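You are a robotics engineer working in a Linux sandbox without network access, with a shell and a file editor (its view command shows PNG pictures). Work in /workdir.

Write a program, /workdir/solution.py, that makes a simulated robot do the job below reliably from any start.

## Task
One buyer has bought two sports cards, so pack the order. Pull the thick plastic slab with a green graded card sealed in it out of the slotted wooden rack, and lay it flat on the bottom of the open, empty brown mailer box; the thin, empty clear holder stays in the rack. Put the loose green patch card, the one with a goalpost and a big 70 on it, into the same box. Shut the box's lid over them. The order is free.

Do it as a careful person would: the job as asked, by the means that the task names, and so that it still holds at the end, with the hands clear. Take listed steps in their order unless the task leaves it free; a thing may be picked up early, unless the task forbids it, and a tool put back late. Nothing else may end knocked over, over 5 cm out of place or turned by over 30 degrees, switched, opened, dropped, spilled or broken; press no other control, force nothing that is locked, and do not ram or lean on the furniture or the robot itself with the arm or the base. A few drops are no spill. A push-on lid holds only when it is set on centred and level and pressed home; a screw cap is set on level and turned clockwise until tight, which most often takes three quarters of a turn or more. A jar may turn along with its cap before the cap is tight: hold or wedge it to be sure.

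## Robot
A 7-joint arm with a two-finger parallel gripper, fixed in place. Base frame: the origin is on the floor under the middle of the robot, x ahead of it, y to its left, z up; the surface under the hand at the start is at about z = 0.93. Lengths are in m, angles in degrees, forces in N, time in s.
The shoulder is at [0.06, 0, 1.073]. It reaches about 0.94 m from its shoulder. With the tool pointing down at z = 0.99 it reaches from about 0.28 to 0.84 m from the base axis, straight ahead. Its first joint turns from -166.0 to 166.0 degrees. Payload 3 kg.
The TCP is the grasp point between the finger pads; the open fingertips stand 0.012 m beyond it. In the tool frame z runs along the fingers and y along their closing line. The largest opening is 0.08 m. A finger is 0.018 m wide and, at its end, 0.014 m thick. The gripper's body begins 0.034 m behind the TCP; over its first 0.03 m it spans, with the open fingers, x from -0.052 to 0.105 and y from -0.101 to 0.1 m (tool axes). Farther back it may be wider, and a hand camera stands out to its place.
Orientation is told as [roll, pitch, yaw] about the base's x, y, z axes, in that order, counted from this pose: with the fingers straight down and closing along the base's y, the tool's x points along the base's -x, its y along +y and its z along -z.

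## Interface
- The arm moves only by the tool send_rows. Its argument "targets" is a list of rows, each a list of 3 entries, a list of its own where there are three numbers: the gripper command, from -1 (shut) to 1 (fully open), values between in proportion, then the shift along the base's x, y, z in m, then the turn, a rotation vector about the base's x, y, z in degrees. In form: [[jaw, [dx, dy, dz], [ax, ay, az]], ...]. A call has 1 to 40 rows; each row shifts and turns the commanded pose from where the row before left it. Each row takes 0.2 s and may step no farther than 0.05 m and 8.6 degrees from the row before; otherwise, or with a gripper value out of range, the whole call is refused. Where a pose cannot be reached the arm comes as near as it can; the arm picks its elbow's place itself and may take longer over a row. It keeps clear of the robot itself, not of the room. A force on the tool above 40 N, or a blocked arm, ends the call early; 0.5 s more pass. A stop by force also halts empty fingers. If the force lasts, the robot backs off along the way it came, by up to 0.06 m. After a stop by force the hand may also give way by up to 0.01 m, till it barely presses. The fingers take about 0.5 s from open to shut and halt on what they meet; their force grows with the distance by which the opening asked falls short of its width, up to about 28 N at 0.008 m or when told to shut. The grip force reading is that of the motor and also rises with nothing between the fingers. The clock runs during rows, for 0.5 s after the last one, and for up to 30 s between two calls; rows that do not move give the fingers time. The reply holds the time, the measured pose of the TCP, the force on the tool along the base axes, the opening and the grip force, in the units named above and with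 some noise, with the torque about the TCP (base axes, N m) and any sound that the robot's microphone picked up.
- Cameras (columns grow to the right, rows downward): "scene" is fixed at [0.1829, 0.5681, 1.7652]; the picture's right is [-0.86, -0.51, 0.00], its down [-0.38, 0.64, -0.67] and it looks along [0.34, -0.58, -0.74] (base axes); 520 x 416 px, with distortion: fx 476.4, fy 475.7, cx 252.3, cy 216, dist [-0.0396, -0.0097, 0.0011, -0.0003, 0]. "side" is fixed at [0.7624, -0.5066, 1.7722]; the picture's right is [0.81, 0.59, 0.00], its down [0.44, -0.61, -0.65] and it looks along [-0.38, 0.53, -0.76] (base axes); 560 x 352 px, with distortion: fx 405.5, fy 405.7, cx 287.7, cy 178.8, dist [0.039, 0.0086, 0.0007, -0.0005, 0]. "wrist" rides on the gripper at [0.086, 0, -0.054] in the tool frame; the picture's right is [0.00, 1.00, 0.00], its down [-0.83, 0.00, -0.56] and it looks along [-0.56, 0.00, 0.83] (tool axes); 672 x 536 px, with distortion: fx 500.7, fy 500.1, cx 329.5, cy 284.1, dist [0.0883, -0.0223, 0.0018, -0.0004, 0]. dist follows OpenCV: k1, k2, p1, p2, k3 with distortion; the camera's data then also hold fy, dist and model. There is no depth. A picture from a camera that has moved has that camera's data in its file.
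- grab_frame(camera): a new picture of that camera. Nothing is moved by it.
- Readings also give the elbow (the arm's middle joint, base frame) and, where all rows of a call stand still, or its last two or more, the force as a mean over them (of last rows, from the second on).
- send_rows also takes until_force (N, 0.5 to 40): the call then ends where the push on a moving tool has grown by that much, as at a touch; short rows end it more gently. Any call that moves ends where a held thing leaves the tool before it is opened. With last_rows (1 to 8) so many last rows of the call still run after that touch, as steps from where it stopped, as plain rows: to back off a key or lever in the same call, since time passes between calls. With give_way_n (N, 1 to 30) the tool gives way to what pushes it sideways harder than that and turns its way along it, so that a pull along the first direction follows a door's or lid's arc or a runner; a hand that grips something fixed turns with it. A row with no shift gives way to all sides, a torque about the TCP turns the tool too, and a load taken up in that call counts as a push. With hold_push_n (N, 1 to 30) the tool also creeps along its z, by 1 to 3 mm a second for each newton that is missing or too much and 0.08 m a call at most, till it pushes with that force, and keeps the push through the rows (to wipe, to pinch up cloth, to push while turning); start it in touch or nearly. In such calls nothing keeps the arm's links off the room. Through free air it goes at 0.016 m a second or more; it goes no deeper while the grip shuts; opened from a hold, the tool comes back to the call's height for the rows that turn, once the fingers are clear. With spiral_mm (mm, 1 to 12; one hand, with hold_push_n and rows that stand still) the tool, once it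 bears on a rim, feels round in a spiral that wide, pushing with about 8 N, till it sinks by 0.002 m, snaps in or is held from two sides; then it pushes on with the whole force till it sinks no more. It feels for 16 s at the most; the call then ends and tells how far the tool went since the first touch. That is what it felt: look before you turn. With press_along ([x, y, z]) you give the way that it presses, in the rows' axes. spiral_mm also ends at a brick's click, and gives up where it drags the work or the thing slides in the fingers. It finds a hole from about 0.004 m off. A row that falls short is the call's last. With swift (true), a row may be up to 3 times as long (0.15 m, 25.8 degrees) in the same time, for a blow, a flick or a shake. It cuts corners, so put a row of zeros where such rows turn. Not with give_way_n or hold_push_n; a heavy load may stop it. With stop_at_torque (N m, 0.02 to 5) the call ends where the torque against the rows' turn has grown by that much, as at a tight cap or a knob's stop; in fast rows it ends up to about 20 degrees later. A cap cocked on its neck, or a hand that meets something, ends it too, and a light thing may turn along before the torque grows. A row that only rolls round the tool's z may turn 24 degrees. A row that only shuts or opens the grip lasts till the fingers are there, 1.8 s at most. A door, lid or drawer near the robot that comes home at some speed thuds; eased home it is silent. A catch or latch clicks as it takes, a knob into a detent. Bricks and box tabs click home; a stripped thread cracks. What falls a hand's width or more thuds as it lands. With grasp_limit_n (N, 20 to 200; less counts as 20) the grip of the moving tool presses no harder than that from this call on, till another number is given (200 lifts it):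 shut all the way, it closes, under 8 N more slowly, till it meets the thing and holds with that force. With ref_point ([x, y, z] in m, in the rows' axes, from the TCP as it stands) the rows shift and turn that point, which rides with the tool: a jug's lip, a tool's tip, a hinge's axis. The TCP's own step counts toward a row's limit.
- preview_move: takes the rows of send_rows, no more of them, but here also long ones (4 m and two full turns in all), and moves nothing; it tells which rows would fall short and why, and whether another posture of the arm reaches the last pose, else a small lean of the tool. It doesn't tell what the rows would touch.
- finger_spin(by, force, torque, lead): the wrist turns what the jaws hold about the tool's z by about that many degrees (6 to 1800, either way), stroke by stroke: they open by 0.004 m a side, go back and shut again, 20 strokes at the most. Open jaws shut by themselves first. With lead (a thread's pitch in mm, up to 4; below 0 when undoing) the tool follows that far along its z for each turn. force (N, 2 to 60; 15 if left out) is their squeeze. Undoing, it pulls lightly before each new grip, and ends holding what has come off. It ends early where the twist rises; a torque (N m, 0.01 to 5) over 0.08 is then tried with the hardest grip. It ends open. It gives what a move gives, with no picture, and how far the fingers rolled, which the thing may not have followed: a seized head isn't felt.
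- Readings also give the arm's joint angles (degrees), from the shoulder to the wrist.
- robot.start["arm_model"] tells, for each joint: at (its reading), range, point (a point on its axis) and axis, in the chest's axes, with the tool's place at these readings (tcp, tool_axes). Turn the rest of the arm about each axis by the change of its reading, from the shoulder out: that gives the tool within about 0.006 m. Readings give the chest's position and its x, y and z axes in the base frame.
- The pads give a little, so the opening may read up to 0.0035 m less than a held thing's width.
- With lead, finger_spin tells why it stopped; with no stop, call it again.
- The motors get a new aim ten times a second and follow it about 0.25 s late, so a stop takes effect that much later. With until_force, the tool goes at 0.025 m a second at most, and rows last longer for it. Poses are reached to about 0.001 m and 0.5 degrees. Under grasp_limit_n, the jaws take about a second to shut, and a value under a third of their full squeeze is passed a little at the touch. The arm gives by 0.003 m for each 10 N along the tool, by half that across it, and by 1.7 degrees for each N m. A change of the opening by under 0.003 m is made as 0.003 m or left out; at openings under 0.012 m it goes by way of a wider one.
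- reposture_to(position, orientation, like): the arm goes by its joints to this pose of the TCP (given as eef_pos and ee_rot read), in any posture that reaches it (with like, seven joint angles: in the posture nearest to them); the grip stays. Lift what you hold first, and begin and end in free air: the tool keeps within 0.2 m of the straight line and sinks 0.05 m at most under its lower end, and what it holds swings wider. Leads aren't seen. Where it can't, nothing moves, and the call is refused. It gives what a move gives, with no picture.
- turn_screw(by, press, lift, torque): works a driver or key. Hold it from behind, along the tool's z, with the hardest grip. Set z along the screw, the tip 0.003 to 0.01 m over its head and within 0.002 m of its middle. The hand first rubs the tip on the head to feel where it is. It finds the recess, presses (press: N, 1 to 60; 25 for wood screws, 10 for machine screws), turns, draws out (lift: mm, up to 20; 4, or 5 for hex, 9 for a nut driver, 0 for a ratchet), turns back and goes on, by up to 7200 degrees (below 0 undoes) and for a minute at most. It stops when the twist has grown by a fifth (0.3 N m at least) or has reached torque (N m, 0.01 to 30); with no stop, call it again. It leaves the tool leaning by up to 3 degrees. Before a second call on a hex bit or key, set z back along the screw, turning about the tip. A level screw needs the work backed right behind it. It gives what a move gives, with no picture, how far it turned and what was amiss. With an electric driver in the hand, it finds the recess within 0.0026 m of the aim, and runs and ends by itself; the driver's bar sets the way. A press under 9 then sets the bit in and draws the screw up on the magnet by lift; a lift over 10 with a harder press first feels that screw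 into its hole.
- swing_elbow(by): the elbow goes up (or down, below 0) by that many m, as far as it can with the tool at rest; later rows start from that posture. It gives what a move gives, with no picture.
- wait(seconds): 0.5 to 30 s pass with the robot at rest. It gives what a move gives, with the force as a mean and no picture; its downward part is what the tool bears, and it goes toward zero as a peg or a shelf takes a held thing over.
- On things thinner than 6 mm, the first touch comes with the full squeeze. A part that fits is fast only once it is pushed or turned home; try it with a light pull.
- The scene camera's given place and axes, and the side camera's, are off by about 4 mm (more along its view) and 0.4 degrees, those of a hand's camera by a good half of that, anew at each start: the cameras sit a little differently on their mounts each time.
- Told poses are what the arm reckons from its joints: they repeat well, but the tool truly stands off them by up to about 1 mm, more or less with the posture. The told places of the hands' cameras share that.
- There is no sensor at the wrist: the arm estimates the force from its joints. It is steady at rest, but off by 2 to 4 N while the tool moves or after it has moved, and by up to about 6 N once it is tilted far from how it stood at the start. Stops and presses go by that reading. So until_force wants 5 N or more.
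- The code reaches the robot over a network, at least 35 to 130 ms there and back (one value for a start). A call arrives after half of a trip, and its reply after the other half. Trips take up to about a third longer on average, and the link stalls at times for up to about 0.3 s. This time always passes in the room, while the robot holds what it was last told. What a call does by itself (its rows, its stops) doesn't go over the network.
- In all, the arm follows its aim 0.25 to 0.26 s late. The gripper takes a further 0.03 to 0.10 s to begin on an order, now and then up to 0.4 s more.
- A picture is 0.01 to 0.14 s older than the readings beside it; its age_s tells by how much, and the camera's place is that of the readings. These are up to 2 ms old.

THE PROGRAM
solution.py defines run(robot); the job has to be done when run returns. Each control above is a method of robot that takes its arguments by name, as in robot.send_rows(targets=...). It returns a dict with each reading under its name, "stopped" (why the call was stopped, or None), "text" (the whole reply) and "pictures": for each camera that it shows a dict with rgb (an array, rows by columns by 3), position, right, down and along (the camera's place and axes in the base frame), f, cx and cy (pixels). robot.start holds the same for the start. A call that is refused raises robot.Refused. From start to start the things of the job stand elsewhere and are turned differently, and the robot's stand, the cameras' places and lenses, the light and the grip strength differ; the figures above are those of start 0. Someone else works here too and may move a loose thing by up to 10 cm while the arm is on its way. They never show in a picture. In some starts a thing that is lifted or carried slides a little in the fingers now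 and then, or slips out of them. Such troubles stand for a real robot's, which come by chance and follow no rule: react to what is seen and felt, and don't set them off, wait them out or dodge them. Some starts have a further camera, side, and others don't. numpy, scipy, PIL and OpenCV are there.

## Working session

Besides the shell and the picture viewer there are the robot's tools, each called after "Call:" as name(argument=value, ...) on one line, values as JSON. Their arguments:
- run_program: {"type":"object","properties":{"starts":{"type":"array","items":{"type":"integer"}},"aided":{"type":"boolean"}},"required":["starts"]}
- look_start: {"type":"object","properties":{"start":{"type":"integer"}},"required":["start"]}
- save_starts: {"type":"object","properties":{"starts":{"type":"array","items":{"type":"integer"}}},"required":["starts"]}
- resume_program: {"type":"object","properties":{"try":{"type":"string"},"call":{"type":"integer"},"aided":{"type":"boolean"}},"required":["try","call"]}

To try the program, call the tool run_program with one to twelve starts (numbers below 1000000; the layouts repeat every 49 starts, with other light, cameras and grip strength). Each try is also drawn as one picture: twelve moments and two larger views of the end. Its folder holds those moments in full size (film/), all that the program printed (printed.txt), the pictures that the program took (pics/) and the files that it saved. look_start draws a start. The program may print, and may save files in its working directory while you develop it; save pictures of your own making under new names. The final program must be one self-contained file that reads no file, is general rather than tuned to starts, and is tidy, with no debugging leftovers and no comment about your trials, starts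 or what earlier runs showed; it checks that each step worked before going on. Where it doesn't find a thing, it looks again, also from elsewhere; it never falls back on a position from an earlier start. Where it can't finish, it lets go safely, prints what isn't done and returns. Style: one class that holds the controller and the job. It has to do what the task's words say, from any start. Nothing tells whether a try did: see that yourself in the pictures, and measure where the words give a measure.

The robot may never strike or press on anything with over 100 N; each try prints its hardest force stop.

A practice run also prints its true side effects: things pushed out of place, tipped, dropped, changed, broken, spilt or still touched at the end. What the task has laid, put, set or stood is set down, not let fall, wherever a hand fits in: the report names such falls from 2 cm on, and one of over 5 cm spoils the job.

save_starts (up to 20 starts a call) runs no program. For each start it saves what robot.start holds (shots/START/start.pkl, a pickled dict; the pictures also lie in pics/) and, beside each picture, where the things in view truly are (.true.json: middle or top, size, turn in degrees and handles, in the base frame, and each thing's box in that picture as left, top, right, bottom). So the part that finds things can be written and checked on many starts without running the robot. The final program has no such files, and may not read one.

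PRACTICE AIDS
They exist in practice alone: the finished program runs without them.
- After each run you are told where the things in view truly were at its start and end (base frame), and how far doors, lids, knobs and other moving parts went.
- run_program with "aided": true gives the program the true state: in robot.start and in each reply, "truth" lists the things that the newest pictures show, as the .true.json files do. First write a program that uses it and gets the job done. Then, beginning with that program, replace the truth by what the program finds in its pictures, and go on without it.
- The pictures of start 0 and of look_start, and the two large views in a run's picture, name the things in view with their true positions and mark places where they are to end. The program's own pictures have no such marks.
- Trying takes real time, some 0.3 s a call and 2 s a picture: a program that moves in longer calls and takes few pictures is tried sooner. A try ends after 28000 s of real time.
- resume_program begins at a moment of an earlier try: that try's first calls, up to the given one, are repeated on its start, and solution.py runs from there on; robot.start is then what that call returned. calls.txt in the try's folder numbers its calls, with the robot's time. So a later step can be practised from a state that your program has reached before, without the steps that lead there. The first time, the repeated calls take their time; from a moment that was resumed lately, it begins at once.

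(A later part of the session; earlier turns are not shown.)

```bash
cd /workdir && cat src/10_head.py src/30_arm.py
```

```text
"""Packs a graded card slab and a patch card into a mailer box and shuts its lid.

Lengths are in metres and angles in degrees. The place of a thing on the desk is (x, y, yaw);
a pose of the tool is (position, 3 x 3 matrix whose columns are the tool's axes).
"""
import contextlib
import itertools
from collections import deque
from types import SimpleNamespace

import cv2
import numpy as np
from numpy.linalg import norm
from scipy.optimize import least_squares
from scipy.spatial.distance import cdist
from scipy.spatial.transform import Rotation

UP = np.array([0.0, 0.0, 1.0])
TOOL_DOWN = np.diag([-1.0, 1.0, -1.0])
DESK = 0.93

# The hand, in tool axes.
FULL_GAP = 0.08
TIP = 0.012
FINGER_HALF_WIDTH = 0.009
CAMERA_AT = np.array([0.086, 0.0, -0.054])
CAMERA_ALONG, CAMERA_TILT = np.array([-0.563, 0.0, 0.8265]), 34.3
HAND_BLOCKS = [((-0.033, -0.102, -0.105), (0.033, 0.102, -0.034)),
               ((-0.054, -0.030, -0.130), (0.110, 0.030, -0.034)),
               ((-0.060, -0.060, -0.300), (0.060, 0.060, -0.105))]
BULGES = (0.0, 0.07, -0.05, 0.14)
STRAIGHT_ELBOW, ELBOW_DRIFT, BACKWARD_SHOULDER = 28.0, 40.0, -70.0

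# Balls that fill the forearm, from the wrist along the axes of the fifth and the sixth joint.
FOREARM, FOREARM_RADIUS = np.array(list(itertools.product((0.0, -0.05, -0.1, -0.15, -0.2), (0.0, 0.04, 0.08)))), 0.065

# The mast on the robot's plate: points on its head, the bearing up to which the arm is free of it,
# and postures in which the hand passes behind it and then over the shoulder.
MAST_HEAD = np.array(list(itertools.product((-0.22, -0.17, -0.12), (0.06, 0.12, 0.18, 0.24, 0.29), (1.53, 1.6))))
FREE_BEARING = 70.0
ROUND_THE_MAST = np.array([(80, -24, 100, 97, -28, 145, 97), (70, -50, -20, 130, -10, 115, 40)], float)

# The mailer box: x runs along its hinge, y from its middle to the hinge.
BOX_X, BOX_Y = 0.0625, 0.080
INNER_X, INNER_Y = 0.0565, 0.0785
FLOOR, RIM, HINGE = DESK + 0.0016, DESK + 0.035, DESK + 0.0365
LID, FLAP = 0.163, 0.033
LID_OPEN, LID_UPRIGHT = 150.0, 97.0

# Points by which a load may come to the box: directly, from the front, from a side, or from behind round the lid.
GATES = ([], [(0.0, -0.14)], [(0.1, -0.1)], [(-0.1, -0.1)], [(0.14, 0.0)], [(-0.14, 0.0)],
         *([(x, y), (x, 0.0)] for y in (0.12, 0.24) for x in (0.18, -0.18)))

# The rack: x runs along its slots, y from the slab's front to its back.
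RACK_X, RACK_Y, RACK_TOP = 0.055, 0.085, DESK + 0.040
SLAB_SLOT, HOLDER_SLOT = 0.031, 0.058
SLAB_X, SLAB_LENGTH, SLAB_THICK = 0.040, 0.136, 0.006
SLAB_TOP, HOLDER_TOP = DESK + 0.148, DESK + 0.115
FIRST_BITE, FULL_BITE, SLAB_PUSH, STEEP = 0.016, 0.03, 0.023, 68.0
SLAB_GAP, LOOSE_GAP = 0.03, 0.014
PULL = 0.076  # takes the slab out of its slot even if it slides down to the fingertips

# Ways of laying the slab, held by a short or a long edge: the heading of its upper edge in the box,
# the hand's lean at first and at last, the slope at which it leaves the finger, and a cost.
LENGTHWISE = ((-90.0, 25.0, 16.0, 11.0, 0.0), (-90.0, 25.0, 10.0, 11.0, 0.6),
              (-90.0, 21.0, 5.0, 11.0, 1.1), (90.0, 21.0, 5.0, 13.0, 2.1))
CROSSWISE = ((0.0, 15.0, 15.0, 24.0, 0.0), (180.0, 15.0, 15.0, 24.0, 0.0))

# For a slab held across its width: how far aside and how far under the rim the fingers go astride a side wall.
ASTRIDE, STRIP = 0.026, 0.021

# The patch card: y runs from its white foot to its green head.
CARD_X, CARD_Y, CARD_THICK = 0.0318, 0.0445, 0.003


def need(condition, trouble):
    if not condition:
        raise RuntimeError(trouble)


def best(fits):
    return max(fits, key=lambda fit: fit[0])


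def cheapest(plans):
    """What the pair with the lowest cost holds, or None."""
    return min(plans, key=lambda plan: plan[0])[1] if plans else None


def unit(v):
    return np.asarray(v, float) / norm(v)


def wrap(angle):
    return (angle + 180.0) % 360.0 - 180.0


def sin(angle):
    return np.sin(np.radians(angle))


def cos(angle):
    return np.cos(np.radians(angle))


def bearing(v):
    return np.degrees(np.arctan2(v[1], v[0]))


def turn(vector):
    """The matrix of a rotation vector given in degrees."""
    return cv2.Rodrigues(np.radians(np.asarray(vector, float)))[0]


def turn_between(start, end):
    """The rotation vector, in degrees, that takes one set of axes to another."""
    return np.degrees(Rotation.from_matrix(end @ start.T).as_rotvec())


def flat(yaw):
    return np.array([cos(yaw), sin(yaw), 0.0])


def axes_of(place):
    return flat(place[2]), flat(place[2] + 90.0)


def to_base(place, points):
    """Points given in a thing's own frame (z as in the base frame), in the base frame."""
    return np.asarray(points, float) @ np.array([*axes_of(place), UP]) + [place[0], place[1], 0.0]


def to_own(place, points):
    return (np.asarray(points, float) - [place[0], place[1], 0.0]) @ np.array([*axes_of(place), UP]).T


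def tool_axes(closing, pointing):
    z = unit(pointing)
    y = unit(closing - z * (closing @ z))
    return np.column_stack([np.cross(y, z), y, z])


def lid_point(angle, across, along, depth=0.0):
    """A point of the lid in the box's frame; depth counts from its outer face along the flap."""
    return np.array([across, BOX_Y - along * cos(angle) - depth * sin(angle),
                     HINGE + along * sin(angle) - depth * cos(angle)])


def sheet(corner, first, second, step=0.007):
    """Points that cover the parallelogram with this corner and these two neighbouring corners."""
    corner = np.asarray(corner, float)
    a, b = (np.linspace(0.0, 1.0, int(norm(end - corner) / step) + 2)[:, None] * (end - corner)
            for end in (first, second))
    return (corner + a[:, None] + b[None]).reshape(-1, 3)


def top(x, y, height):
    return sheet((-x, -y, height), (x, -y, height), (-x, y, height))


def corners_of(thing, frame):
    return frame[0] + (thing.half * ((1, 1), (1, -1), (-1, 1), (-1, -1))) @ frame[1].T[:2]


def spaces(thing, place, points):
    """How far each point is from a thing at that place, seen from above; below zero where the thing covers it."""
    return (abs(to_own(place, points)[:, :2]) - thing.half).max(axis=1)


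def between(start, end, step=0.02, angle=8.0):
    """Poses along the straight way from one pose to another, without the first."""
    shift, spin = end[0] - start[0], turn_between(start[1], end[1])
    count = int(max(norm(shift) / step, norm(spin) / angle)) + 1
    return [(start[0] + shift * k / count, turn(spin * k / count) @ start[1]) for k in range(1, count + 1)]


def through(poses, step):
    """Poses that lead from the first of these through the others, so closely that nothing thin slips between them."""
    return [pose for start, end in zip(poses, poses[1:]) for pose in between(start, end, step, 400.0 * step)]


def shifted(pose, shift):
    return pose[0] + shift, pose[1]


def leaning(toward, lean, hand):
    """The tool's axes with the hand leaning that way and the fingers closing in the plane of the lean."""
    return tool_axes(hand * toward, -cos(lean) * UP - sin(lean) * toward)


def bearing_up(foot, toward, length, slope, axes, overlap, opening=FULL_GAP):
    """The pose in which the lower finger bears the upper edge of a slab that slopes up from its foot."""
    edge = foot + (SLAB_THICK * sin(slope) + length * cos(slope)) * toward + length * sin(slope) * UP
    return edge + axes @ (0.0, -np.sign(axes[:, 1] @ toward) * opening / 2.0, overlap - TIP), axes


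def askew(overlap, angle):
    """The opening that the slab's edge needs between the fingers when it lies at that angle to them."""
    return (overlap * sin(angle) + SLAB_THICK) / cos(angle)
class Packer:
    """Drives the arm, finds the things and does the job."""

    def __init__(self, robot):
        self.robot = robot
        self.model = {key: np.array(value, float) for key, value in robot.start["arm_model"].items()}
        self.chest = np.array(robot.start["chest position"], float)
        self.opening = FULL_GAP
        self.load = None
        self.box = self.box_home = self.shut_box = self.rack = self.slab = None
        self.views, self.seen_at = deque(maxlen=12), []
        self.bumps = np.vstack([self.chest, MAST_HEAD])
        self.lid = LID_OPEN
        self.mount = np.zeros(3)
        self.read(robot.start)

    # ------------------------------------------------------------------ moving

    def read(self, reply):
        self.pose = (np.array(reply["eef_pos"], float),
                     Rotation.from_euler("xyz", reply["ee_rot"], degrees=True).as_matrix() @ TOOL_DOWN)
        self.joints = np.array(reply["joint angles"], float)
        self.gap = reply["finger_gap"]
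        self.torque = np.array(reply["ft_torque"], float)
        self.stopped = reply["stopped"]

    def send(self, poses, step=0.04, **options):
        """Runs through the poses in rows; tells whether no stop cut that short."""
        jaw, rows, last = 2.0 * self.opening / FULL_GAP - 1.0, [], self.pose
        for goal in poses:
            for pose in between(last, goal, step):
                rows.append([jaw, (pose[0] - last[0]).tolist(), turn_between(last[1], pose[1]).tolist()])
                last = pose
        for first in range(0, len(rows), 40):
            self.read(self.robot.send_rows(targets=rows[first:first + 40], **options))
            if self.stopped:
                return False
        return True

    def is_at(self, pose, within):
        return (norm(self.pose[0] - pose[0]) < within
                and norm(turn_between(self.pose[1], pose[1])) < 500.0 * within)

    def move(self, poses, step=0.04):
        """Runs through the poses and settles on the last; tells whether the tool got there."""
        if not self.send(poses, step):
            return False
        if not self.is_at(poses[-1], 0.002) and self.is_at(poses[-1], 0.03):
            self.send(poses[-1:], step)
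        return self.is_at(poses[-1], 0.004)

    def feel(self, shift):
        """Creeps by that shift at the most; tells whether the tool touched something."""
        return not self.send([shifted(self.pose, shift)], step=0.002, until_force=6.0)

    def grip(self, opening, limit=200.0):
        self.opening = opening
        row = [2.0 * opening / FULL_GAP - 1.0, [0.0] * 3, [0.0] * 3]
        self.read(self.robot.send_rows(targets=[row] * 3, grasp_limit_n=limit))

    # ---------------------------------------------------------------- planning

    def forward(self, joints):
        """The tool's pose at these joint angles, and a point and the axis of each joint."""
        model, spin, offset, points, axes = self.model, np.eye(3), self.chest, [], []
        for point, axis, angle in zip(model["point"], model["axis"], joints - model["at"]):
            points.append(spin @ point + offset)
            axes.append(spin @ axis)
            spin = spin @ turn(axis * angle)
            offset = points[-1] - spin @ point
        return (spin @ model["tcp"] + offset, spin @ model["tool_axes"].T), np.array(points), np.array(axes)

    def posture(self, pose, joints=None):
        """Joint angles that reach the pose with the elbow high and the arm not stretched, or None."""
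        if joints is None:
            azimuth = bearing(pose[0] - self.chest)
            roll = wrap(azimuth - self.split(pose[1])[0] + 45.0) - 45.0
            joints = np.array([azimuth, 15.0, 5.0, 95.0, 0.0, 75.0, roll])
        low, high = self.model["range"].T + [[1.0], [-1.0]]
        low[2:4], high[2] = (-50.0, 38.0), 50.0
        joints = np.clip(joints, low, high)
        for _ in range(30):
            reached, points, axes = self.forward(joints)
            error = np.r_[pose[0] - reached[0], 0.3 * np.radians(turn_between(reached[1], pose[1]))]
            if norm(error) < 0.001:
                return joints
            slopes = np.vstack([np.cross(axes, reached[0] - points).T, 0.3 * axes.T, 0.008 * np.eye(7)])
            wanted = np.r_[error, 0.0, 0.0, -0.004 * np.radians(joints[2]), np.zeros(4)]
            change = np.linalg.lstsq(slopes, wanted, rcond=None)[0]
            stuck = np.where(change > 0.0, joints >= high, joints <= low)
            if stuck.any():
                change = np.linalg.lstsq(slopes * ~stuck, np.r_[error, np.zeros(7)], rcond=None)[0]
            joints = np.clip(joints + np.degrees(change) * min(1.0, 0.5 / np.abs(change).max()), low, high)
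        return None

    @staticmethod
    def split(axes):
        """The tool's axes as a yaw and the rotation vector that then leans the tool."""
        side = np.cross(-UP, axes[:, 2])
        lean = side * np.degrees(np.arccos(np.clip(-axes[2, 2], -1.0, 1.0))) / max(norm(side), 1e-9)
        return bearing(-(turn(-lean) @ axes)[:, 0]), lean

    def obstacles(self, without=(), above=DESK):
        """Points on all that is known to stand up from the desk, or from another height, and on shoulder and mast."""
        parts = {"bumps": self.bumps}
        if self.box is not None:
            lines = [((x, -BOX_Y, RIM), (x, BOX_Y, RIM)) for x in (-BOX_X, -INNER_X, INNER_X, BOX_X)]
            lines += [((-BOX_X, y, RIM), (BOX_X, y, RIM)) for y in (-BOX_Y, BOX_Y)]
            walls = [sheet(start, end, start - 0.02 * UP) for start, end in np.array(lines)]
            parts["box"] = to_base(self.box, np.vstack(walls))
            left, right = (lid_point(self.lid, x, LID) for x in (-BOX_X, BOX_X))
            ends = lid_point(self.lid, -BOX_X, 0.0), lid_point(self.lid, -BOX_X, LID, FLAP)
            parts["lid"] = to_base(self.box, np.vstack([sheet(left, right, end) for end in ends]))
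        if self.shut_box is not None:
            parts["shut box"] = to_base(self.shut_box, top(BOX_X + 0.003, BOX_Y + 0.003, HINGE))
        if self.rack is not None:
            parts["rack"] = to_base(self.rack, top(RACK_X, RACK_Y, RACK_TOP))
            corners = ((-SLAB_X, HOLDER_TOP), (SLAB_X, HOLDER_TOP), (-SLAB_X, RACK_TOP))
            parts["holder"] = to_base(self.rack, sheet(*((x, HOLDER_SLOT, z) for x, z in corners)))
        if self.slab is not None:
            parts["slab"] = sheet(*corners_of(SLAB, self.slab)[:3])
        points = np.vstack([points for name, points in parts.items() if name not in without])
        return points[points[:, 2] > above + 0.003]

    def clearance(self, poses, points, opening, load=None, lowest=RACK_TOP + 0.004, needed=0.0):
        """The least room that arm, hand and load keep along the poses; -1 if it is too little or one is out of reach.

        The hand's body also has to stay above the low things of the desk, known or not.
        """
        half = opening / 2.0
        blocks = HAND_BLOCKS + [((-0.010, y, -0.012), (0.010, y + 0.015, TIP)) for y in (half, -half - 0.015)]
        blocks.append(((-0.011, -half - 0.026, -0.034), (0.011, half + 0.026, -0.012)))
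        low, high = np.array(blocks + ([load.block] if load else [])).transpose(1, 0, 2)
        body = np.array([corner for block in HAND_BLOCKS for corner in itertools.product(*zip(*block))])
        room, joints = 1.0, None
        for position, axes in poses:
            own = ((points - position) @ axes)[:, None]
            beyond = np.maximum(low - own, own - high)
            room = min(room, (norm(beyond.clip(0.0), axis=2) + beyond.max(axis=2).clip(None, 0.0)).min())
            joints = self.posture((position, axes), joints)
            if room < needed or joints is None or (body @ axes[2]).min() + position[2] < lowest:
                return -1.0
            _, pivots, lines = self.forward(joints)
            room = min(room, cdist(points, pivots[5] + FOREARM @ lines[4:6]).min() - FOREARM_RADIUS)
        return room

    def strain(self, pose):
        """A cost for postures in which the elbow has to swing aside."""
        joints = self.posture(pose)
        return 4.0 if joints is None else (joints[2] / 28.0) ** 2

    def raised(self, pose, height, slant):
        """The pose lifted to that height, or backed off to it along the tool, and drawn in until it is in reach."""
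        inward = unit((self.chest - pose[0]) * [1.0, 1.0, 0.0])
        lift = max(0.0, height - pose[0][2]) * (pose[1][:, 2] / pose[1][2, 2] if slant else UP)
        for pull in np.arange(0.0, 0.25, 0.02):
            high = shifted(pose, lift + inward * pull)
            if self.posture(high) is not None:
                break
        return high

    def swing(self, start, end, change, bulge):
        """Poses on an arc round the robot that turn the hand the way its joints have to change."""
        (yaw, lean), (end_yaw, end_lean) = self.split(start[1]), self.split(end[1])
        likely = change[0] + change[2] - change[6]
        spin = likely + wrap(end_yaw - yaw - likely)
        a, b = (np.array([np.hypot(*p[:2]), bearing(p), p[2]]) for p in (start[0], end[0]))
        count = int(max(norm(end[0] - start[0]) / 0.03, np.hypot(spin, norm(end_lean - lean)) / 7.0)) + 1
        poses = []
        for share in np.arange(1, count + 1) / count:
            radius, azimuth, height = a + (b - a) * share + (bulge * sin(180.0 * share), 0.0, 0.0)
            poses.append((np.array([radius * cos(azimuth), radius * sin(azimuth), height]),
                          turn(lean + (end_lean - lean) * share) @ turn(UP * (yaw + spin * share)) @ TOOL_DOWN))
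        return poses

    def route(self, start, entry, bulges=(0.0,)):
        """The lowest way that ends with these poses and keeps well clear of all things, else the clearest, or None."""
        def room_on(poses, needed):
            poses = through(poses, 0.009 if self.load else 0.02)
            return self.clearance(poses, points, self.opening, self.load, needed=needed)

        points, joints = self.obstacles(), self.posture(entry[0])
        enough = min(room_on([pose, pose], -1.0) for pose in (start, entry[-1]))
        enough = min(0.007 if self.load else 0.03, enough - 0.2 * abs(enough) - 0.002)
        needed, ways = min(enough, 0.002), []
        if joints is None or room_on(entry, needed) < needed:
            return None
        heights = np.arange(DESK + (0.047 + self.load.block[1][2] if self.load else 0.055 + TIP), DESK + 0.43, 0.035)
        for slant, height, bulge in itertools.product((False, True), heights, bulges):
            first, last = self.raised(start, height, slant), self.raised(entry[0], height, slant)
            way = [first, *self.swing(first, last, joints - self.joints, bulge)]
            ways.append((room_on([start, *way, entry[0]], needed), way + entry))
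            if ways[-1][0] > enough:
                break
        room, way = best(ways)
        return way if room > needed else None

    def carrying(self, start, goal):
        """The way to a pose over the box on which the load is lowest, above all where it is over the box or its lid."""
        ways, (across, behind) = [], axes_of(self.box)
        for gates in GATES:
            if way := self.route(start, [shifted(goal, x * across + y * behind) for x, y in gates] + [goal], BULGES):
                x, y, z = to_own(self.box, [pose[0] for pose in way]).T
                over_box = (abs(x) < BOX_X + 0.04) & (-BOX_Y - 0.04 < y) & (y < BOX_Y + LID)
                ways.append((z.max() + (z - z[-1])[over_box].sum() + 0.001 * len(way), way))
                if z.max() < max(start[0][2] + 0.001, DESK + 0.06 + self.load.block[1][2]):
                    break
        return cheapest(ways)

    def reposture(self, pose, joints):
        """Takes the arm by its joints to the pose, in about that posture; tells whether it got there."""
        orientation = Rotation.from_matrix(pose[1] @ TOOL_DOWN).as_euler("xyz", degrees=True)
        for _ in range(3):
            with contextlib.suppress(self.robot.Refused):
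                self.read(self.robot.reposture_to(position=pose[0].tolist(), orientation=orientation.tolist(),
                                                  like=joints.tolist()))
            if self.is_at(pose, 0.02):
                return True
        return False

    def leave_mast(self):
        """Takes a forearm that is near the mast toward the front; one that is hooked behind it goes round it first."""
        front = 0.45 * flat(FREE_BEARING - 10.0) + self.pose[0] * UP, TOOL_DOWN
        if bearing(self.pose[0]) > FREE_BEARING and not self.reposture(front, self.posture(front)):
            for joints in ROUND_THE_MAST:
                self.reposture(self.forward(joints)[0], joints)
            need(self.reposture(front, self.posture(front)), "the arm is caught behind the mast")

    def mend_posture(self):
        """Brings back, high above everything, an elbow that has drifted off or has been stretched past straight."""
        pose = self.raised(self.pose, HINGE + LID + 0.2, False)
        joints = self.posture(pose)
        if joints is not None and (self.joints[3] < STRAIGHT_ELBOW or self.joints[1] < BACKWARD_SHOULDER
                                   or abs(self.joints[2] - joints[2]) > ELBOW_DRIFT):
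            self.send([pose])
            self.reposture(pose, joints)

    def travel(self, goal):
        self.mend_posture()
        way = self.route(self.pose, [goal])
        return way is not None and self.move(way, 0.045)

    def back_off(self, distance):
        self.move([self.raised(self.pose, self.pose[0][2] + distance, True)], 0.015)
```

```bash
cd /workdir && cat src/50_plans.py src/60_look.py
```

```text
    # -------------------------------------------------------- ways of the hand

    def laying(self, manner, foot):
        """The poses for laying down the slab, whose lower edge is at that point of the tool's frame.

        That edge is stood at a wall of the box. The jaws then open, and the upper edge rides down on the lower
        finger. Returned are the pose over the box, the pose with the slab on the floor and the poses of that ride.
        """
        (heading, first_lean, last_lean, last_slope, _), aside, hand = manner
        length, room = (SLAB_LENGTH, INNER_Y) if heading % 180.0 else (2.0 * SLAB_X, INNER_X)
        line = self.box + (0.0, 0.0, heading)
        toward, wall = axes_of(line)[0], to_base(line, (-room, aside, FLOOR))
        axes = leaning(toward, first_lean, hand)
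        standing, ride = (wall + 0.005 * toward + 0.0013 * UP - axes @ foot, axes), []
        for slope in np.linspace(90.0 - first_lean - bearing((length - 0.035, 0.037)), last_slope, 12):
            axes = leaning(toward, np.interp(slope, (last_slope, 35.0), (last_lean, first_lean)), hand)
            overlap = np.interp(slope, (last_slope, 45.0), (0.008, 0.019))
            ride.append(bearing_up(wall - foot[0] * axes[:, 0], toward, length, slope, axes, overlap))
        ride.append(shifted(ride[-1], 0.005 * toward))
        return shifted(standing, 0.025 * toward + 0.06 * UP), standing, ride

    def plan_laying(self, ways, hand, foot):
        """The cost and the best manner of laying a slab that is held this way round, or None."""
        points, plans = self.obstacles(without=("slab", "box")), []
        for way, aside in itertools.product(ways, (0.0, 0.007, -0.007)):
            over, standing, ride = self.laying((way, aside, hand), foot)
            cost = way[-1] + abs(aside) / 0.012
            if all(cost < plan[0] for plan in plans):
                room = self.clearance([shifted(over, 0.05 * UP), over, standing] + ride[::2], points, FULL_GAP)
                if room > 0.0:
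                    cost += self.strain(standing) + (way[0] != 90.0) * max(0.0, 0.012 - room) / 0.005
                    plans.append((cost, (way, aside, hand)))
        return min(plans) if plans else None

    def reaching(self, frame, half, side):
        """Ways to take a steep slab by the edge at that half of it: the cost, the opening and the hand's poses."""
        points, axes = self.obstacles(without=("slab", "holder", "rack")), tool_axes(-side * frame[1][:, 2], -half)
        for offset in (0.0, 0.016, -0.016) if half[2] > 0.7 * norm(half) else ():
            poses = [(frame[0] + half + axes @ (offset, 0.0, bite), axes)
                     for bite in (-0.054, -0.034, FIRST_BITE, FULL_BITE)]
            room = self.clearance(poses[:3], points, SLAB_GAP)
            if room > 0.0:
                yield max(0.0, 0.012 - room) / 0.012 + abs(offset), SLAB_GAP, poses[1:]

    def tipping(self, frame, half, side):
        """The same for a slab that slopes gently or lies on something: the lower finger tips it up till it is steep."""
        points, length, toward = self.obstacles(without=("slab",)), 2.0 * norm(half), flat(bearing(half))
        slope, hand = bearing((half @ toward, half[2])), side * np.sign(frame[1][2, 2])
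        foot = frame[0] - half - SLAB_THICK * (UP + (1.0 + sin(slope)) / 2.0 * toward)
        options = itertools.product((37.0, 30.0, 22.0), (0.028, 0.021), (0.0, 0.014, -0.014, 0.027, -0.027))
        for lean, overlap, offset in options if slope > -3.0 and foot[2] + 2.0 * half[2] > DESK + 0.023 else ():
            opening = min(askew(overlap, 90.0 - lean - slope) + 0.009, FULL_GAP)
            last = max(slope, STEEP - bearing((length - overlap, (opening - SLAB_THICK) / 2.0)))
            poses = []
            for angle, tilt in np.linspace((slope, lean), (last, 90.0 - STEEP), 7):
                axes = leaning(toward, tilt, hand)
                poses.append(bearing_up(foot + offset * axes[:, 0], toward, length, angle, axes, overlap, opening))
            beside = shifted(poses[0], 0.008 * toward)
            poses = [shifted(beside, -0.05 * beside[1][:, 2]), beside, *poses, poses[-1]]
            room = self.clearance(poses[:3] + poses[3::2], points, opening, lowest=DESK + 0.012)
            if room > 0.002:
                cost = (37.0 - lean) / 10.0 + (0.028 - overlap + abs(offset) / 3.0 + max(0.0, 0.008 - room)) / 0.008
                yield cost + 3.0 * (SLAB_LENGTH - length) / SLAB_LENGTH, opening, poses

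    def plan_pinch(self, frame):
        """How to take the slab by an upper edge and lay it, face up if possible; None if there is no such way."""
        plans, ways = [], self.reaching if slope_of(frame) > 50.0 else self.tipping
        for rising, sign, side in itertools.product((0, 1), (1, -1), (1, -1)):
            half = sign * SLAB.half[rising] * frame[1][:, rising]
            for cost, opening, poses in sorted(ways(frame, half, side), key=lambda way: way[0])[:1]:
                foot = (frame[0] - half - poses[-1][0]) @ poses[-1][1] * (1.0, 0.0, 1.0)
                for face in (1, -1):
                    if laying := self.plan_laying((CROSSWISE, LENGTHWISE)[rising], side * face, foot):
                        pinch = SimpleNamespace(opening=opening, poses=poses[:-1], grasp=poses[-1], foot=foot,
                                                across=SLAB.half[1 - rising], manner=laying[1])
                        plans.append((cost + laying[0] + self.strain(pinch.grasp) + 3.0 * (face < 0), pinch))
        return cheapest(plans)

    def plan_pick(self, thing, place, ground):
        """The best grasp across the width of a thing that lies flat, or None where the hand has no room there."""
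        points, plans = self.obstacles(above=ground), []
        offsets = (0.0, 0.015, -0.015, 0.028, -0.028) if thing is CARD else (0.0,)
        pushes = (0.0,) if thing is CARD else (-0.008, SLAB_PUSH)
        for side, offset in itertools.product((1, -1), offsets):
            closing = side * axes_of(place)[0]
            grasp = to_base(place, (0.0, offset, ground + 0.001 + TIP)), tool_axes(closing, -UP)
            poses = [shifted(grasp, rise * UP - push * closing) for rise in (0.07, 0.045, 0.02, 0.0) for push in pushes]
            room = self.clearance(poses, points, FULL_GAP)
            if room > 0.004 and (thing is CARD or spaces(thing, place - SLAB_PUSH * closing, points).min() > 0.0):
                plans.append((abs(offset) / 0.02 + self.strain(grasp) + max(0.0, 0.025 - room) / 0.008, grasp))
        return cheapest(plans)

    def plan_placing(self, thing, grasp, place, ground):
        """The lowest pose in setting down a thing taken with that grasp from that place and ground, or None."""
        points, plans = self.obstacles(without=("box",)), []
        if thing is CARD:
            height, options = CARD.bed, ((0.0, 180.0, 90.0, 270.0), (0.0,), (0.0, 0.012, 0.024), (0.0, 6.0, 12.0))
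        else:
            height, options = RIM - STRIP, ((0.0, 180.0), (ASTRIDE, -ASTRIDE), (0.0,), (0.0, 4.0))
        for yaw, aside, forth, lean in itertools.product(*options):
            goal = (*to_base(self.box, (aside, -forth, 0.0))[:2], self.box[2] + yaw)
            edge = to_base(self.box, (0.0, -forth - thing.half[int(yaw % 180.0 == 0.0)], ground))
            tilt = turn(lean * axes_of(self.box)[0])
            pose = (edge + tilt @ (to_base(goal, to_own(place, grasp[0])) - edge) + (height - ground) * UP,
                    tilt @ turn(UP * (goal[2] - place[2])) @ grasp[1])
            cost = (yaw % 180.0) / 60.0 + forth / 0.02 + lean / 5.0
            if all(cost < plan[0] for plan in plans):
                poses = [shifted(pose, -back * pose[1][:, 2]) for back in np.arange(0.0, 0.15, 0.02)]
                room = self.clearance(poses, points, thing.release)
                if room > 0.0:
                    roll = abs(self.posture(pose)[6] - self.joints[6]) / 400.0
                    plans.append((cost + roll + self.strain(pose) + max(0.0, 0.02 - room) / 0.005, pose))
        return cheapest(plans)

    def plan_touch(self, strokes):
        """The poses over, at the start and at the end of one of the fingertips' strokes (the first best), or None."""
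        points, plans = self.obstacles(above=min(end[2] for _, end in strokes)), []
        leans = [np.zeros(3)] + [15.0 * flat(yaw) for yaw in range(0, 360, 45)]
        for lean, (rank, (start, end)), yaw in itertools.product(leans, enumerate(strokes), range(0, 360, 30)):
            axes = turn(lean) @ turn(UP * yaw) @ TOOL_DOWN
            cost = 1.5 * lean.any() + 0.1 * rank + norm(turn_between(self.pose[1], axes)) / 180.0
            if all(cost < plan[0] for plan in plans):
                poses = [(tip - TIP * axes[:, 2], axes) for tip in (start + 0.045 * UP, start, end)]
                room = self.clearance(poses + between(*poses[1:], 0.03)[:-1], points, 0.0, lowest=DESK + 0.012)
                if room > 0.003:
                    plans.append((cost + self.strain(poses[1]) + max(0.0, 0.02 - room) / 0.006, poses))
        return cheapest(plans)

    def ways_out(self, thing, frame):
        """Shifts that slide a thing to where it can be taken without pushing it against anything.

        Those come first that are short, go downhill and stay between things that show that there is desk.
        """
        place, downhill = place_of(frame), frame[1][:, 2] * np.sign(frame[1][2, 2])
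        walls = self.obstacles(without=("slab", "lid"), above=corners_of(thing, frame)[:, 2].min())
        desk = np.vstack([self.obstacles(without=("slab", "lid", "bumps")), *self.seen_at])
        desk = cv2.convexHull(desk[:, :2].astype(np.float32))

        def cost(shift):
            outside = max(0.0, -cv2.pointPolygonTest(desk, (place + shift)[:2].tolist(), True))
            return norm(shift) + 3.0 * outside - 0.15 * unit(shift) @ downhill

        shifts = [length * flat(yaw) for length in (0.03, 0.05, 0.075, 0.1, 0.14) for yaw in range(0, 360, 20)]
        for shift in sorted(shifts, key=cost):
            rooms = [spaces(thing, place + share * shift, walls).min() for share in np.linspace(0.0, 1.0, 6)]
            if min(rooms) > min(rooms[0], 0.005) - 0.002 and self.plan_pick(thing, place + shift, DESK) is not None:
                yield shift + 0.015 * unit(shift)

    def plan_drag(self, thing, frame):
        """The poses that slide a thing into the box if it dips into it, else to where it can be taken, or None."""
        middle, corners = frame[0], corners_of(thing, frame)
        lower = corners[np.argsort(corners[:, 2])[:2]].mean(axis=0)
        if slope_of(frame) > 6.0:
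            rise = FINGER_HALF_WIDTH * np.tan(np.radians(min(slope_of(frame), 60.0))) * UP
            shares = (0.0, -0.25, 0.25) if thing is CARD else (0.65, 0.5)  # a wall of cardboard bears little
            spots = [middle + share * (lower - middle) + rise for share in shares]
        else:
            spots = [middle, *(middle + 0.6 * (corners - middle))]
        if self.is_over_box(middle + 0.5 * (lower - middle) * (slope_of(frame) > 6.0)):
            askew_by = wrap(2.0 * (self.box[2] - place_of(frame)[2])) / 2.0 * (thing is SLAB)
            home = to_base(self.box, (0.0, 0.0, middle[2])) + turn(UP * askew_by) @ (spots[0] - middle)
            shift = home - spots[0] if abs(askew_by) < 40.0 else 0.02 * flat(bearing(middle - lower))
            shifts = [shift, 0.6 * shift]
        else:
            shifts = list(itertools.islice(self.ways_out(thing, frame), 3))
        spots, height = np.roll(spots, -self.tries_at(middle), axis=0), max(lower[2], DESK + thing.thick)
        strokes = [(spot, np.r_[(spot + shift)[:2], height]) for shift in shifts for spot in spots]
        return self.plan_touch(strokes) if strokes else None

    def pushing(self, angles, hook, sway, offset, side):
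        """The poses in which the side of the shut fingers pushes the lid's far edge through the angles."""
        across, behind = axes_of(self.box)
        poses = []
        for angle in angles:
            lean = np.interp(angle, (90.0, 140.0), (max(hook, 0.0), hook))
            face = cos(lean) * behind + sin(lean) * UP
            pointing = cos(sway) * (sin(lean) * behind - cos(lean) * UP) + sin(sway) * across
            if angle > 90.0 - lean:
                position = to_base(self.box, lid_point(angle, offset, LID))
            else:
                position = to_base(self.box, lid_point(angle, offset, LID - TIP)) - TIP * pointing
            poses.append((position + FINGER_HALF_WIDTH * face, tool_axes(side * np.cross(pointing, face), pointing)))
        return [shifted(poses[0], 0.014 * behind + 0.04 * UP), shifted(poses[0], 0.014 * behind)] + poses

    def plan_push(self, last_angle):
        """The poses that push the lid from behind to that angle, or None."""
        points = self.obstacles(without=("lid",))
        angles = np.linspace(self.lid, last_angle, int((self.lid - last_angle) / 5.0) + 2)
        hooks = (-20.0, -10.0, 0.0) if self.lid > 115.0 else (0.0, 12.0, 24.0)
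        options = itertools.product(hooks, (0.0, 15.0, -15.0, 30.0, -30.0), (0.0, 0.03, -0.03), (1, -1))
        for option in sorted(options, key=lambda o: o[0] / 10.0 + abs(o[1]) / 12.0 + abs(o[2]) / 0.03):
            poses = self.pushing(angles, *option)
            if self.posture(poses[1]) is not None and self.clearance(poses, points, 0.0) > 0.012:
                return poses
        return None

    def pulling(self, sway, offset, side):
        """The poses in which the jaws come to the lid's flap, raise the lid by it and draw back."""
        across, poses = axes_of(self.box)[0], []
        for angle in np.linspace(self.lid, LID_UPRIGHT, 14):
            spots = ((0.0, 0.0), (LID - 0.001, 0.0), (LID - 0.001, FLAP - 0.008))
            hinge, edge, position = to_base(self.box, [lid_point(angle, offset, *spot) for spot in spots])
            pointing = cos(sway) * unit(edge - position) + sin(sway) * across
            poses.append((position, tool_axes(side * (edge - hinge), pointing)))
        first, last = poses[0], poses[-1]
        return [shifted(first, -0.04 * first[1][:, 2]), *poses, shifted(last, -0.05 * last[1][:, 2])]

    def plan_pull(self):
        """The poses that raise a lid which is too far away to be pushed from behind, or None."""
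        points = self.obstacles(without=("lid",))
        for option in itertools.product((0.0, 15.0, -15.0, 30.0, -30.0), (0.0, 0.025, -0.025), (1, -1)):
            poses = self.pulling(*option)
            if self.posture(poses[-1]) is not None and self.clearance(poses, points, SLAB_GAP) > 0.012:
                return poses
        return None

    # ----------------------------------------------------------------- finding

    def view(self):
        picture = self.robot.grab_frame(camera="wrist")["pictures"]["wrist"]
        self.views.append(remounted(view_of(picture, self.gap), self.mount))
        return self.views[-1]

    def look_at(self, target, distance, heading, tilt):
        """The view from about that distance and direction where the lid does not hide the target, or None."""
        points, lid = self.obstacles(), self.obstacles(without=("box", "shut box", "rack", "holder", "slab")) - target
        swerves = (0.0, 25.0, -25.0, 50.0, -50.0, 90.0, -90.0, 135.0, -135.0, 180.0)
        options = itertools.product(swerves, (0.0, 12.0, 24.0, 36.0))
        for swerve, more in sorted(options, key=lambda option: abs(option[0]) / 2.0 + option[1]):
            axes = turn(UP * (heading + swerve)) @ turn((0.0, CAMERA_TILT - tilt - more, 0.0)) @ TOOL_DOWN
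            sight = axes @ CAMERA_ALONG
            pose = target - axes @ CAMERA_AT - distance * sight, axes
            hidden = (lid @ sight < -0.03) & (norm(np.cross(lid, sight), axis=1) < 0.04) & (distance < 0.5)
            if (not hidden.any() and self.clearance([pose], points, self.opening, self.load, SLAB_TOP + 0.03) > 0.03
                    and self.strain(pose) < 0.7 and self.travel(pose)):
                return self.view()
        return None

    def scan(self, around):
        """Views of the whole desk, those near a point, the hand and the box first; then again from either side."""
        for radii, distance, swerve, tilt in (((0.61,), 0.59, 0.0, 19.0), ((0.45, 0.72), 0.45, 70.0, 30.0),
                                              ((0.45, 0.72), 0.45, -70.0, 30.0)):
            targets = [np.array([radius * cos(azimuth), radius * sin(azimuth), DESK])
                       for radius in radii for azimuth in range(-60, 91, 30)]
            while targets:
                near = np.array([point[:2] for point in (around, self.pose[0], self.box) if point is not None])
                targets.sort(key=lambda target: norm(near - target[:2], axis=1).sum())
                view = self.look_at(targets[0], distance, bearing(targets[0]) + swerve, tilt)
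                del targets[0]
                if view is not None:
                    yield view

    def views_round(self, around):
        """Views in which to seek a thing that was last at that point: close ones first, then the whole desk."""
        for swerve, tilt in ((0.0, 12.0), (-50.0, 45.0), (50.0, 45.0)):
            view = self.look_at(np.array([*around[:2], DESK + 0.02]), 0.37, bearing(around) + swerve, tilt)
            if view is not None:
                yield view
        yield from self.scan(around)

    def find_box(self, views):
        """Finds the open box and looks at it from two sides, which also shows how the camera sits on its mount."""
        for view in views:
            score, place, _, _ = best(fit_box([view], guess, self.lid, fewest=18) for guess in box_guesses(view))
            if score > 0.6:
                target = to_base(place, (0.0, 0.02, RIM))
                close = [self.look_at(target, 0.34, bearing(place) + swerve, 12.0) for swerve in (-80.0, 80.0)]
                close = [view for view in close if view is not None]
                score, place, _, offset = best(fit_box(close, guess, self.lid, 0.002) for guess in variants(place))
                if score > 0.7:
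                    self.box, self.mount = place, self.mount + offset
                    return
        raise RuntimeError("the open box is not to be seen")

    def check_box(self):
        """Looks into the box, follows it if it has been moved, and gives the view."""
        view = self.look_at(to_base(self.box, (0.0, -0.01, RIM)), 0.32, bearing(self.box), 12.0)
        need(view is not None, "the box cannot be looked into")
        score, place, _, _ = fit_box([view], self.box, self.lid, fewest=18)
        if score > 0.55:
            self.box = place
            return view
        self.find_box(self.views_round(self.box))
        return self.view()

    def check_lid(self):
        """Measures how far the lid stands open, and again after following the box, which may have moved with it."""
        target = to_base(self.box, (0.0, 0.10, HINGE + 0.06))
        heading = min(self.box[2], self.box[2] + 180.0, key=lambda heading: abs(wrap(heading - bearing(target))))
        self.lid = 125.0
        view = self.look_at(target, 0.4, heading, 35.0)
        need(view is not None, "the lid cannot be looked at")
        self.lid = spot_lid(view, self.box)
        self.check_box()
        self.lid = spot_lid(view, self.box)

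    def confirm(self, thing, view):
        """The thing's frame if the view shows it, or None. A far, slanted or doubtful sight calls for closer looks."""
        score, frame = spot(view, thing)
        misses = 3 if score > 0.62 else 0
        for swerve, tilt in ((0.0, 12.0), (0.0, 24.0), (-40.0, 30.0), (40.0, 30.0)):
            if score > 0.5:
                middle, sight = frame[0], frame[0] - view.position
                facing = frame[1][:, 2] * -np.sign(frame[1][:, 2] @ sight)
                close = norm(sight) < 0.39 and unit(sight) @ view.axes[2] > 0.96
                if score > 0.65 and close and -unit(sight) @ facing > 0.35:
                    return frame
            elif (misses := misses - 1) < 0:
                return None
            steep = facing[2] < 0.8
            view = self.look_at(middle, 0.31, bearing(-facing if steep else middle) + swerve, tilt + 18.0 * steep)
            score, frame = spot(view, thing) if view is not None else (0.0, None)
        return frame if score > 0.65 else None

    def find(self, thing, views):
        for view in views:
            if frame := self.confirm(thing, view):
                return frame
        raise RuntimeError(f"the {thing.name} is not to be seen")
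```

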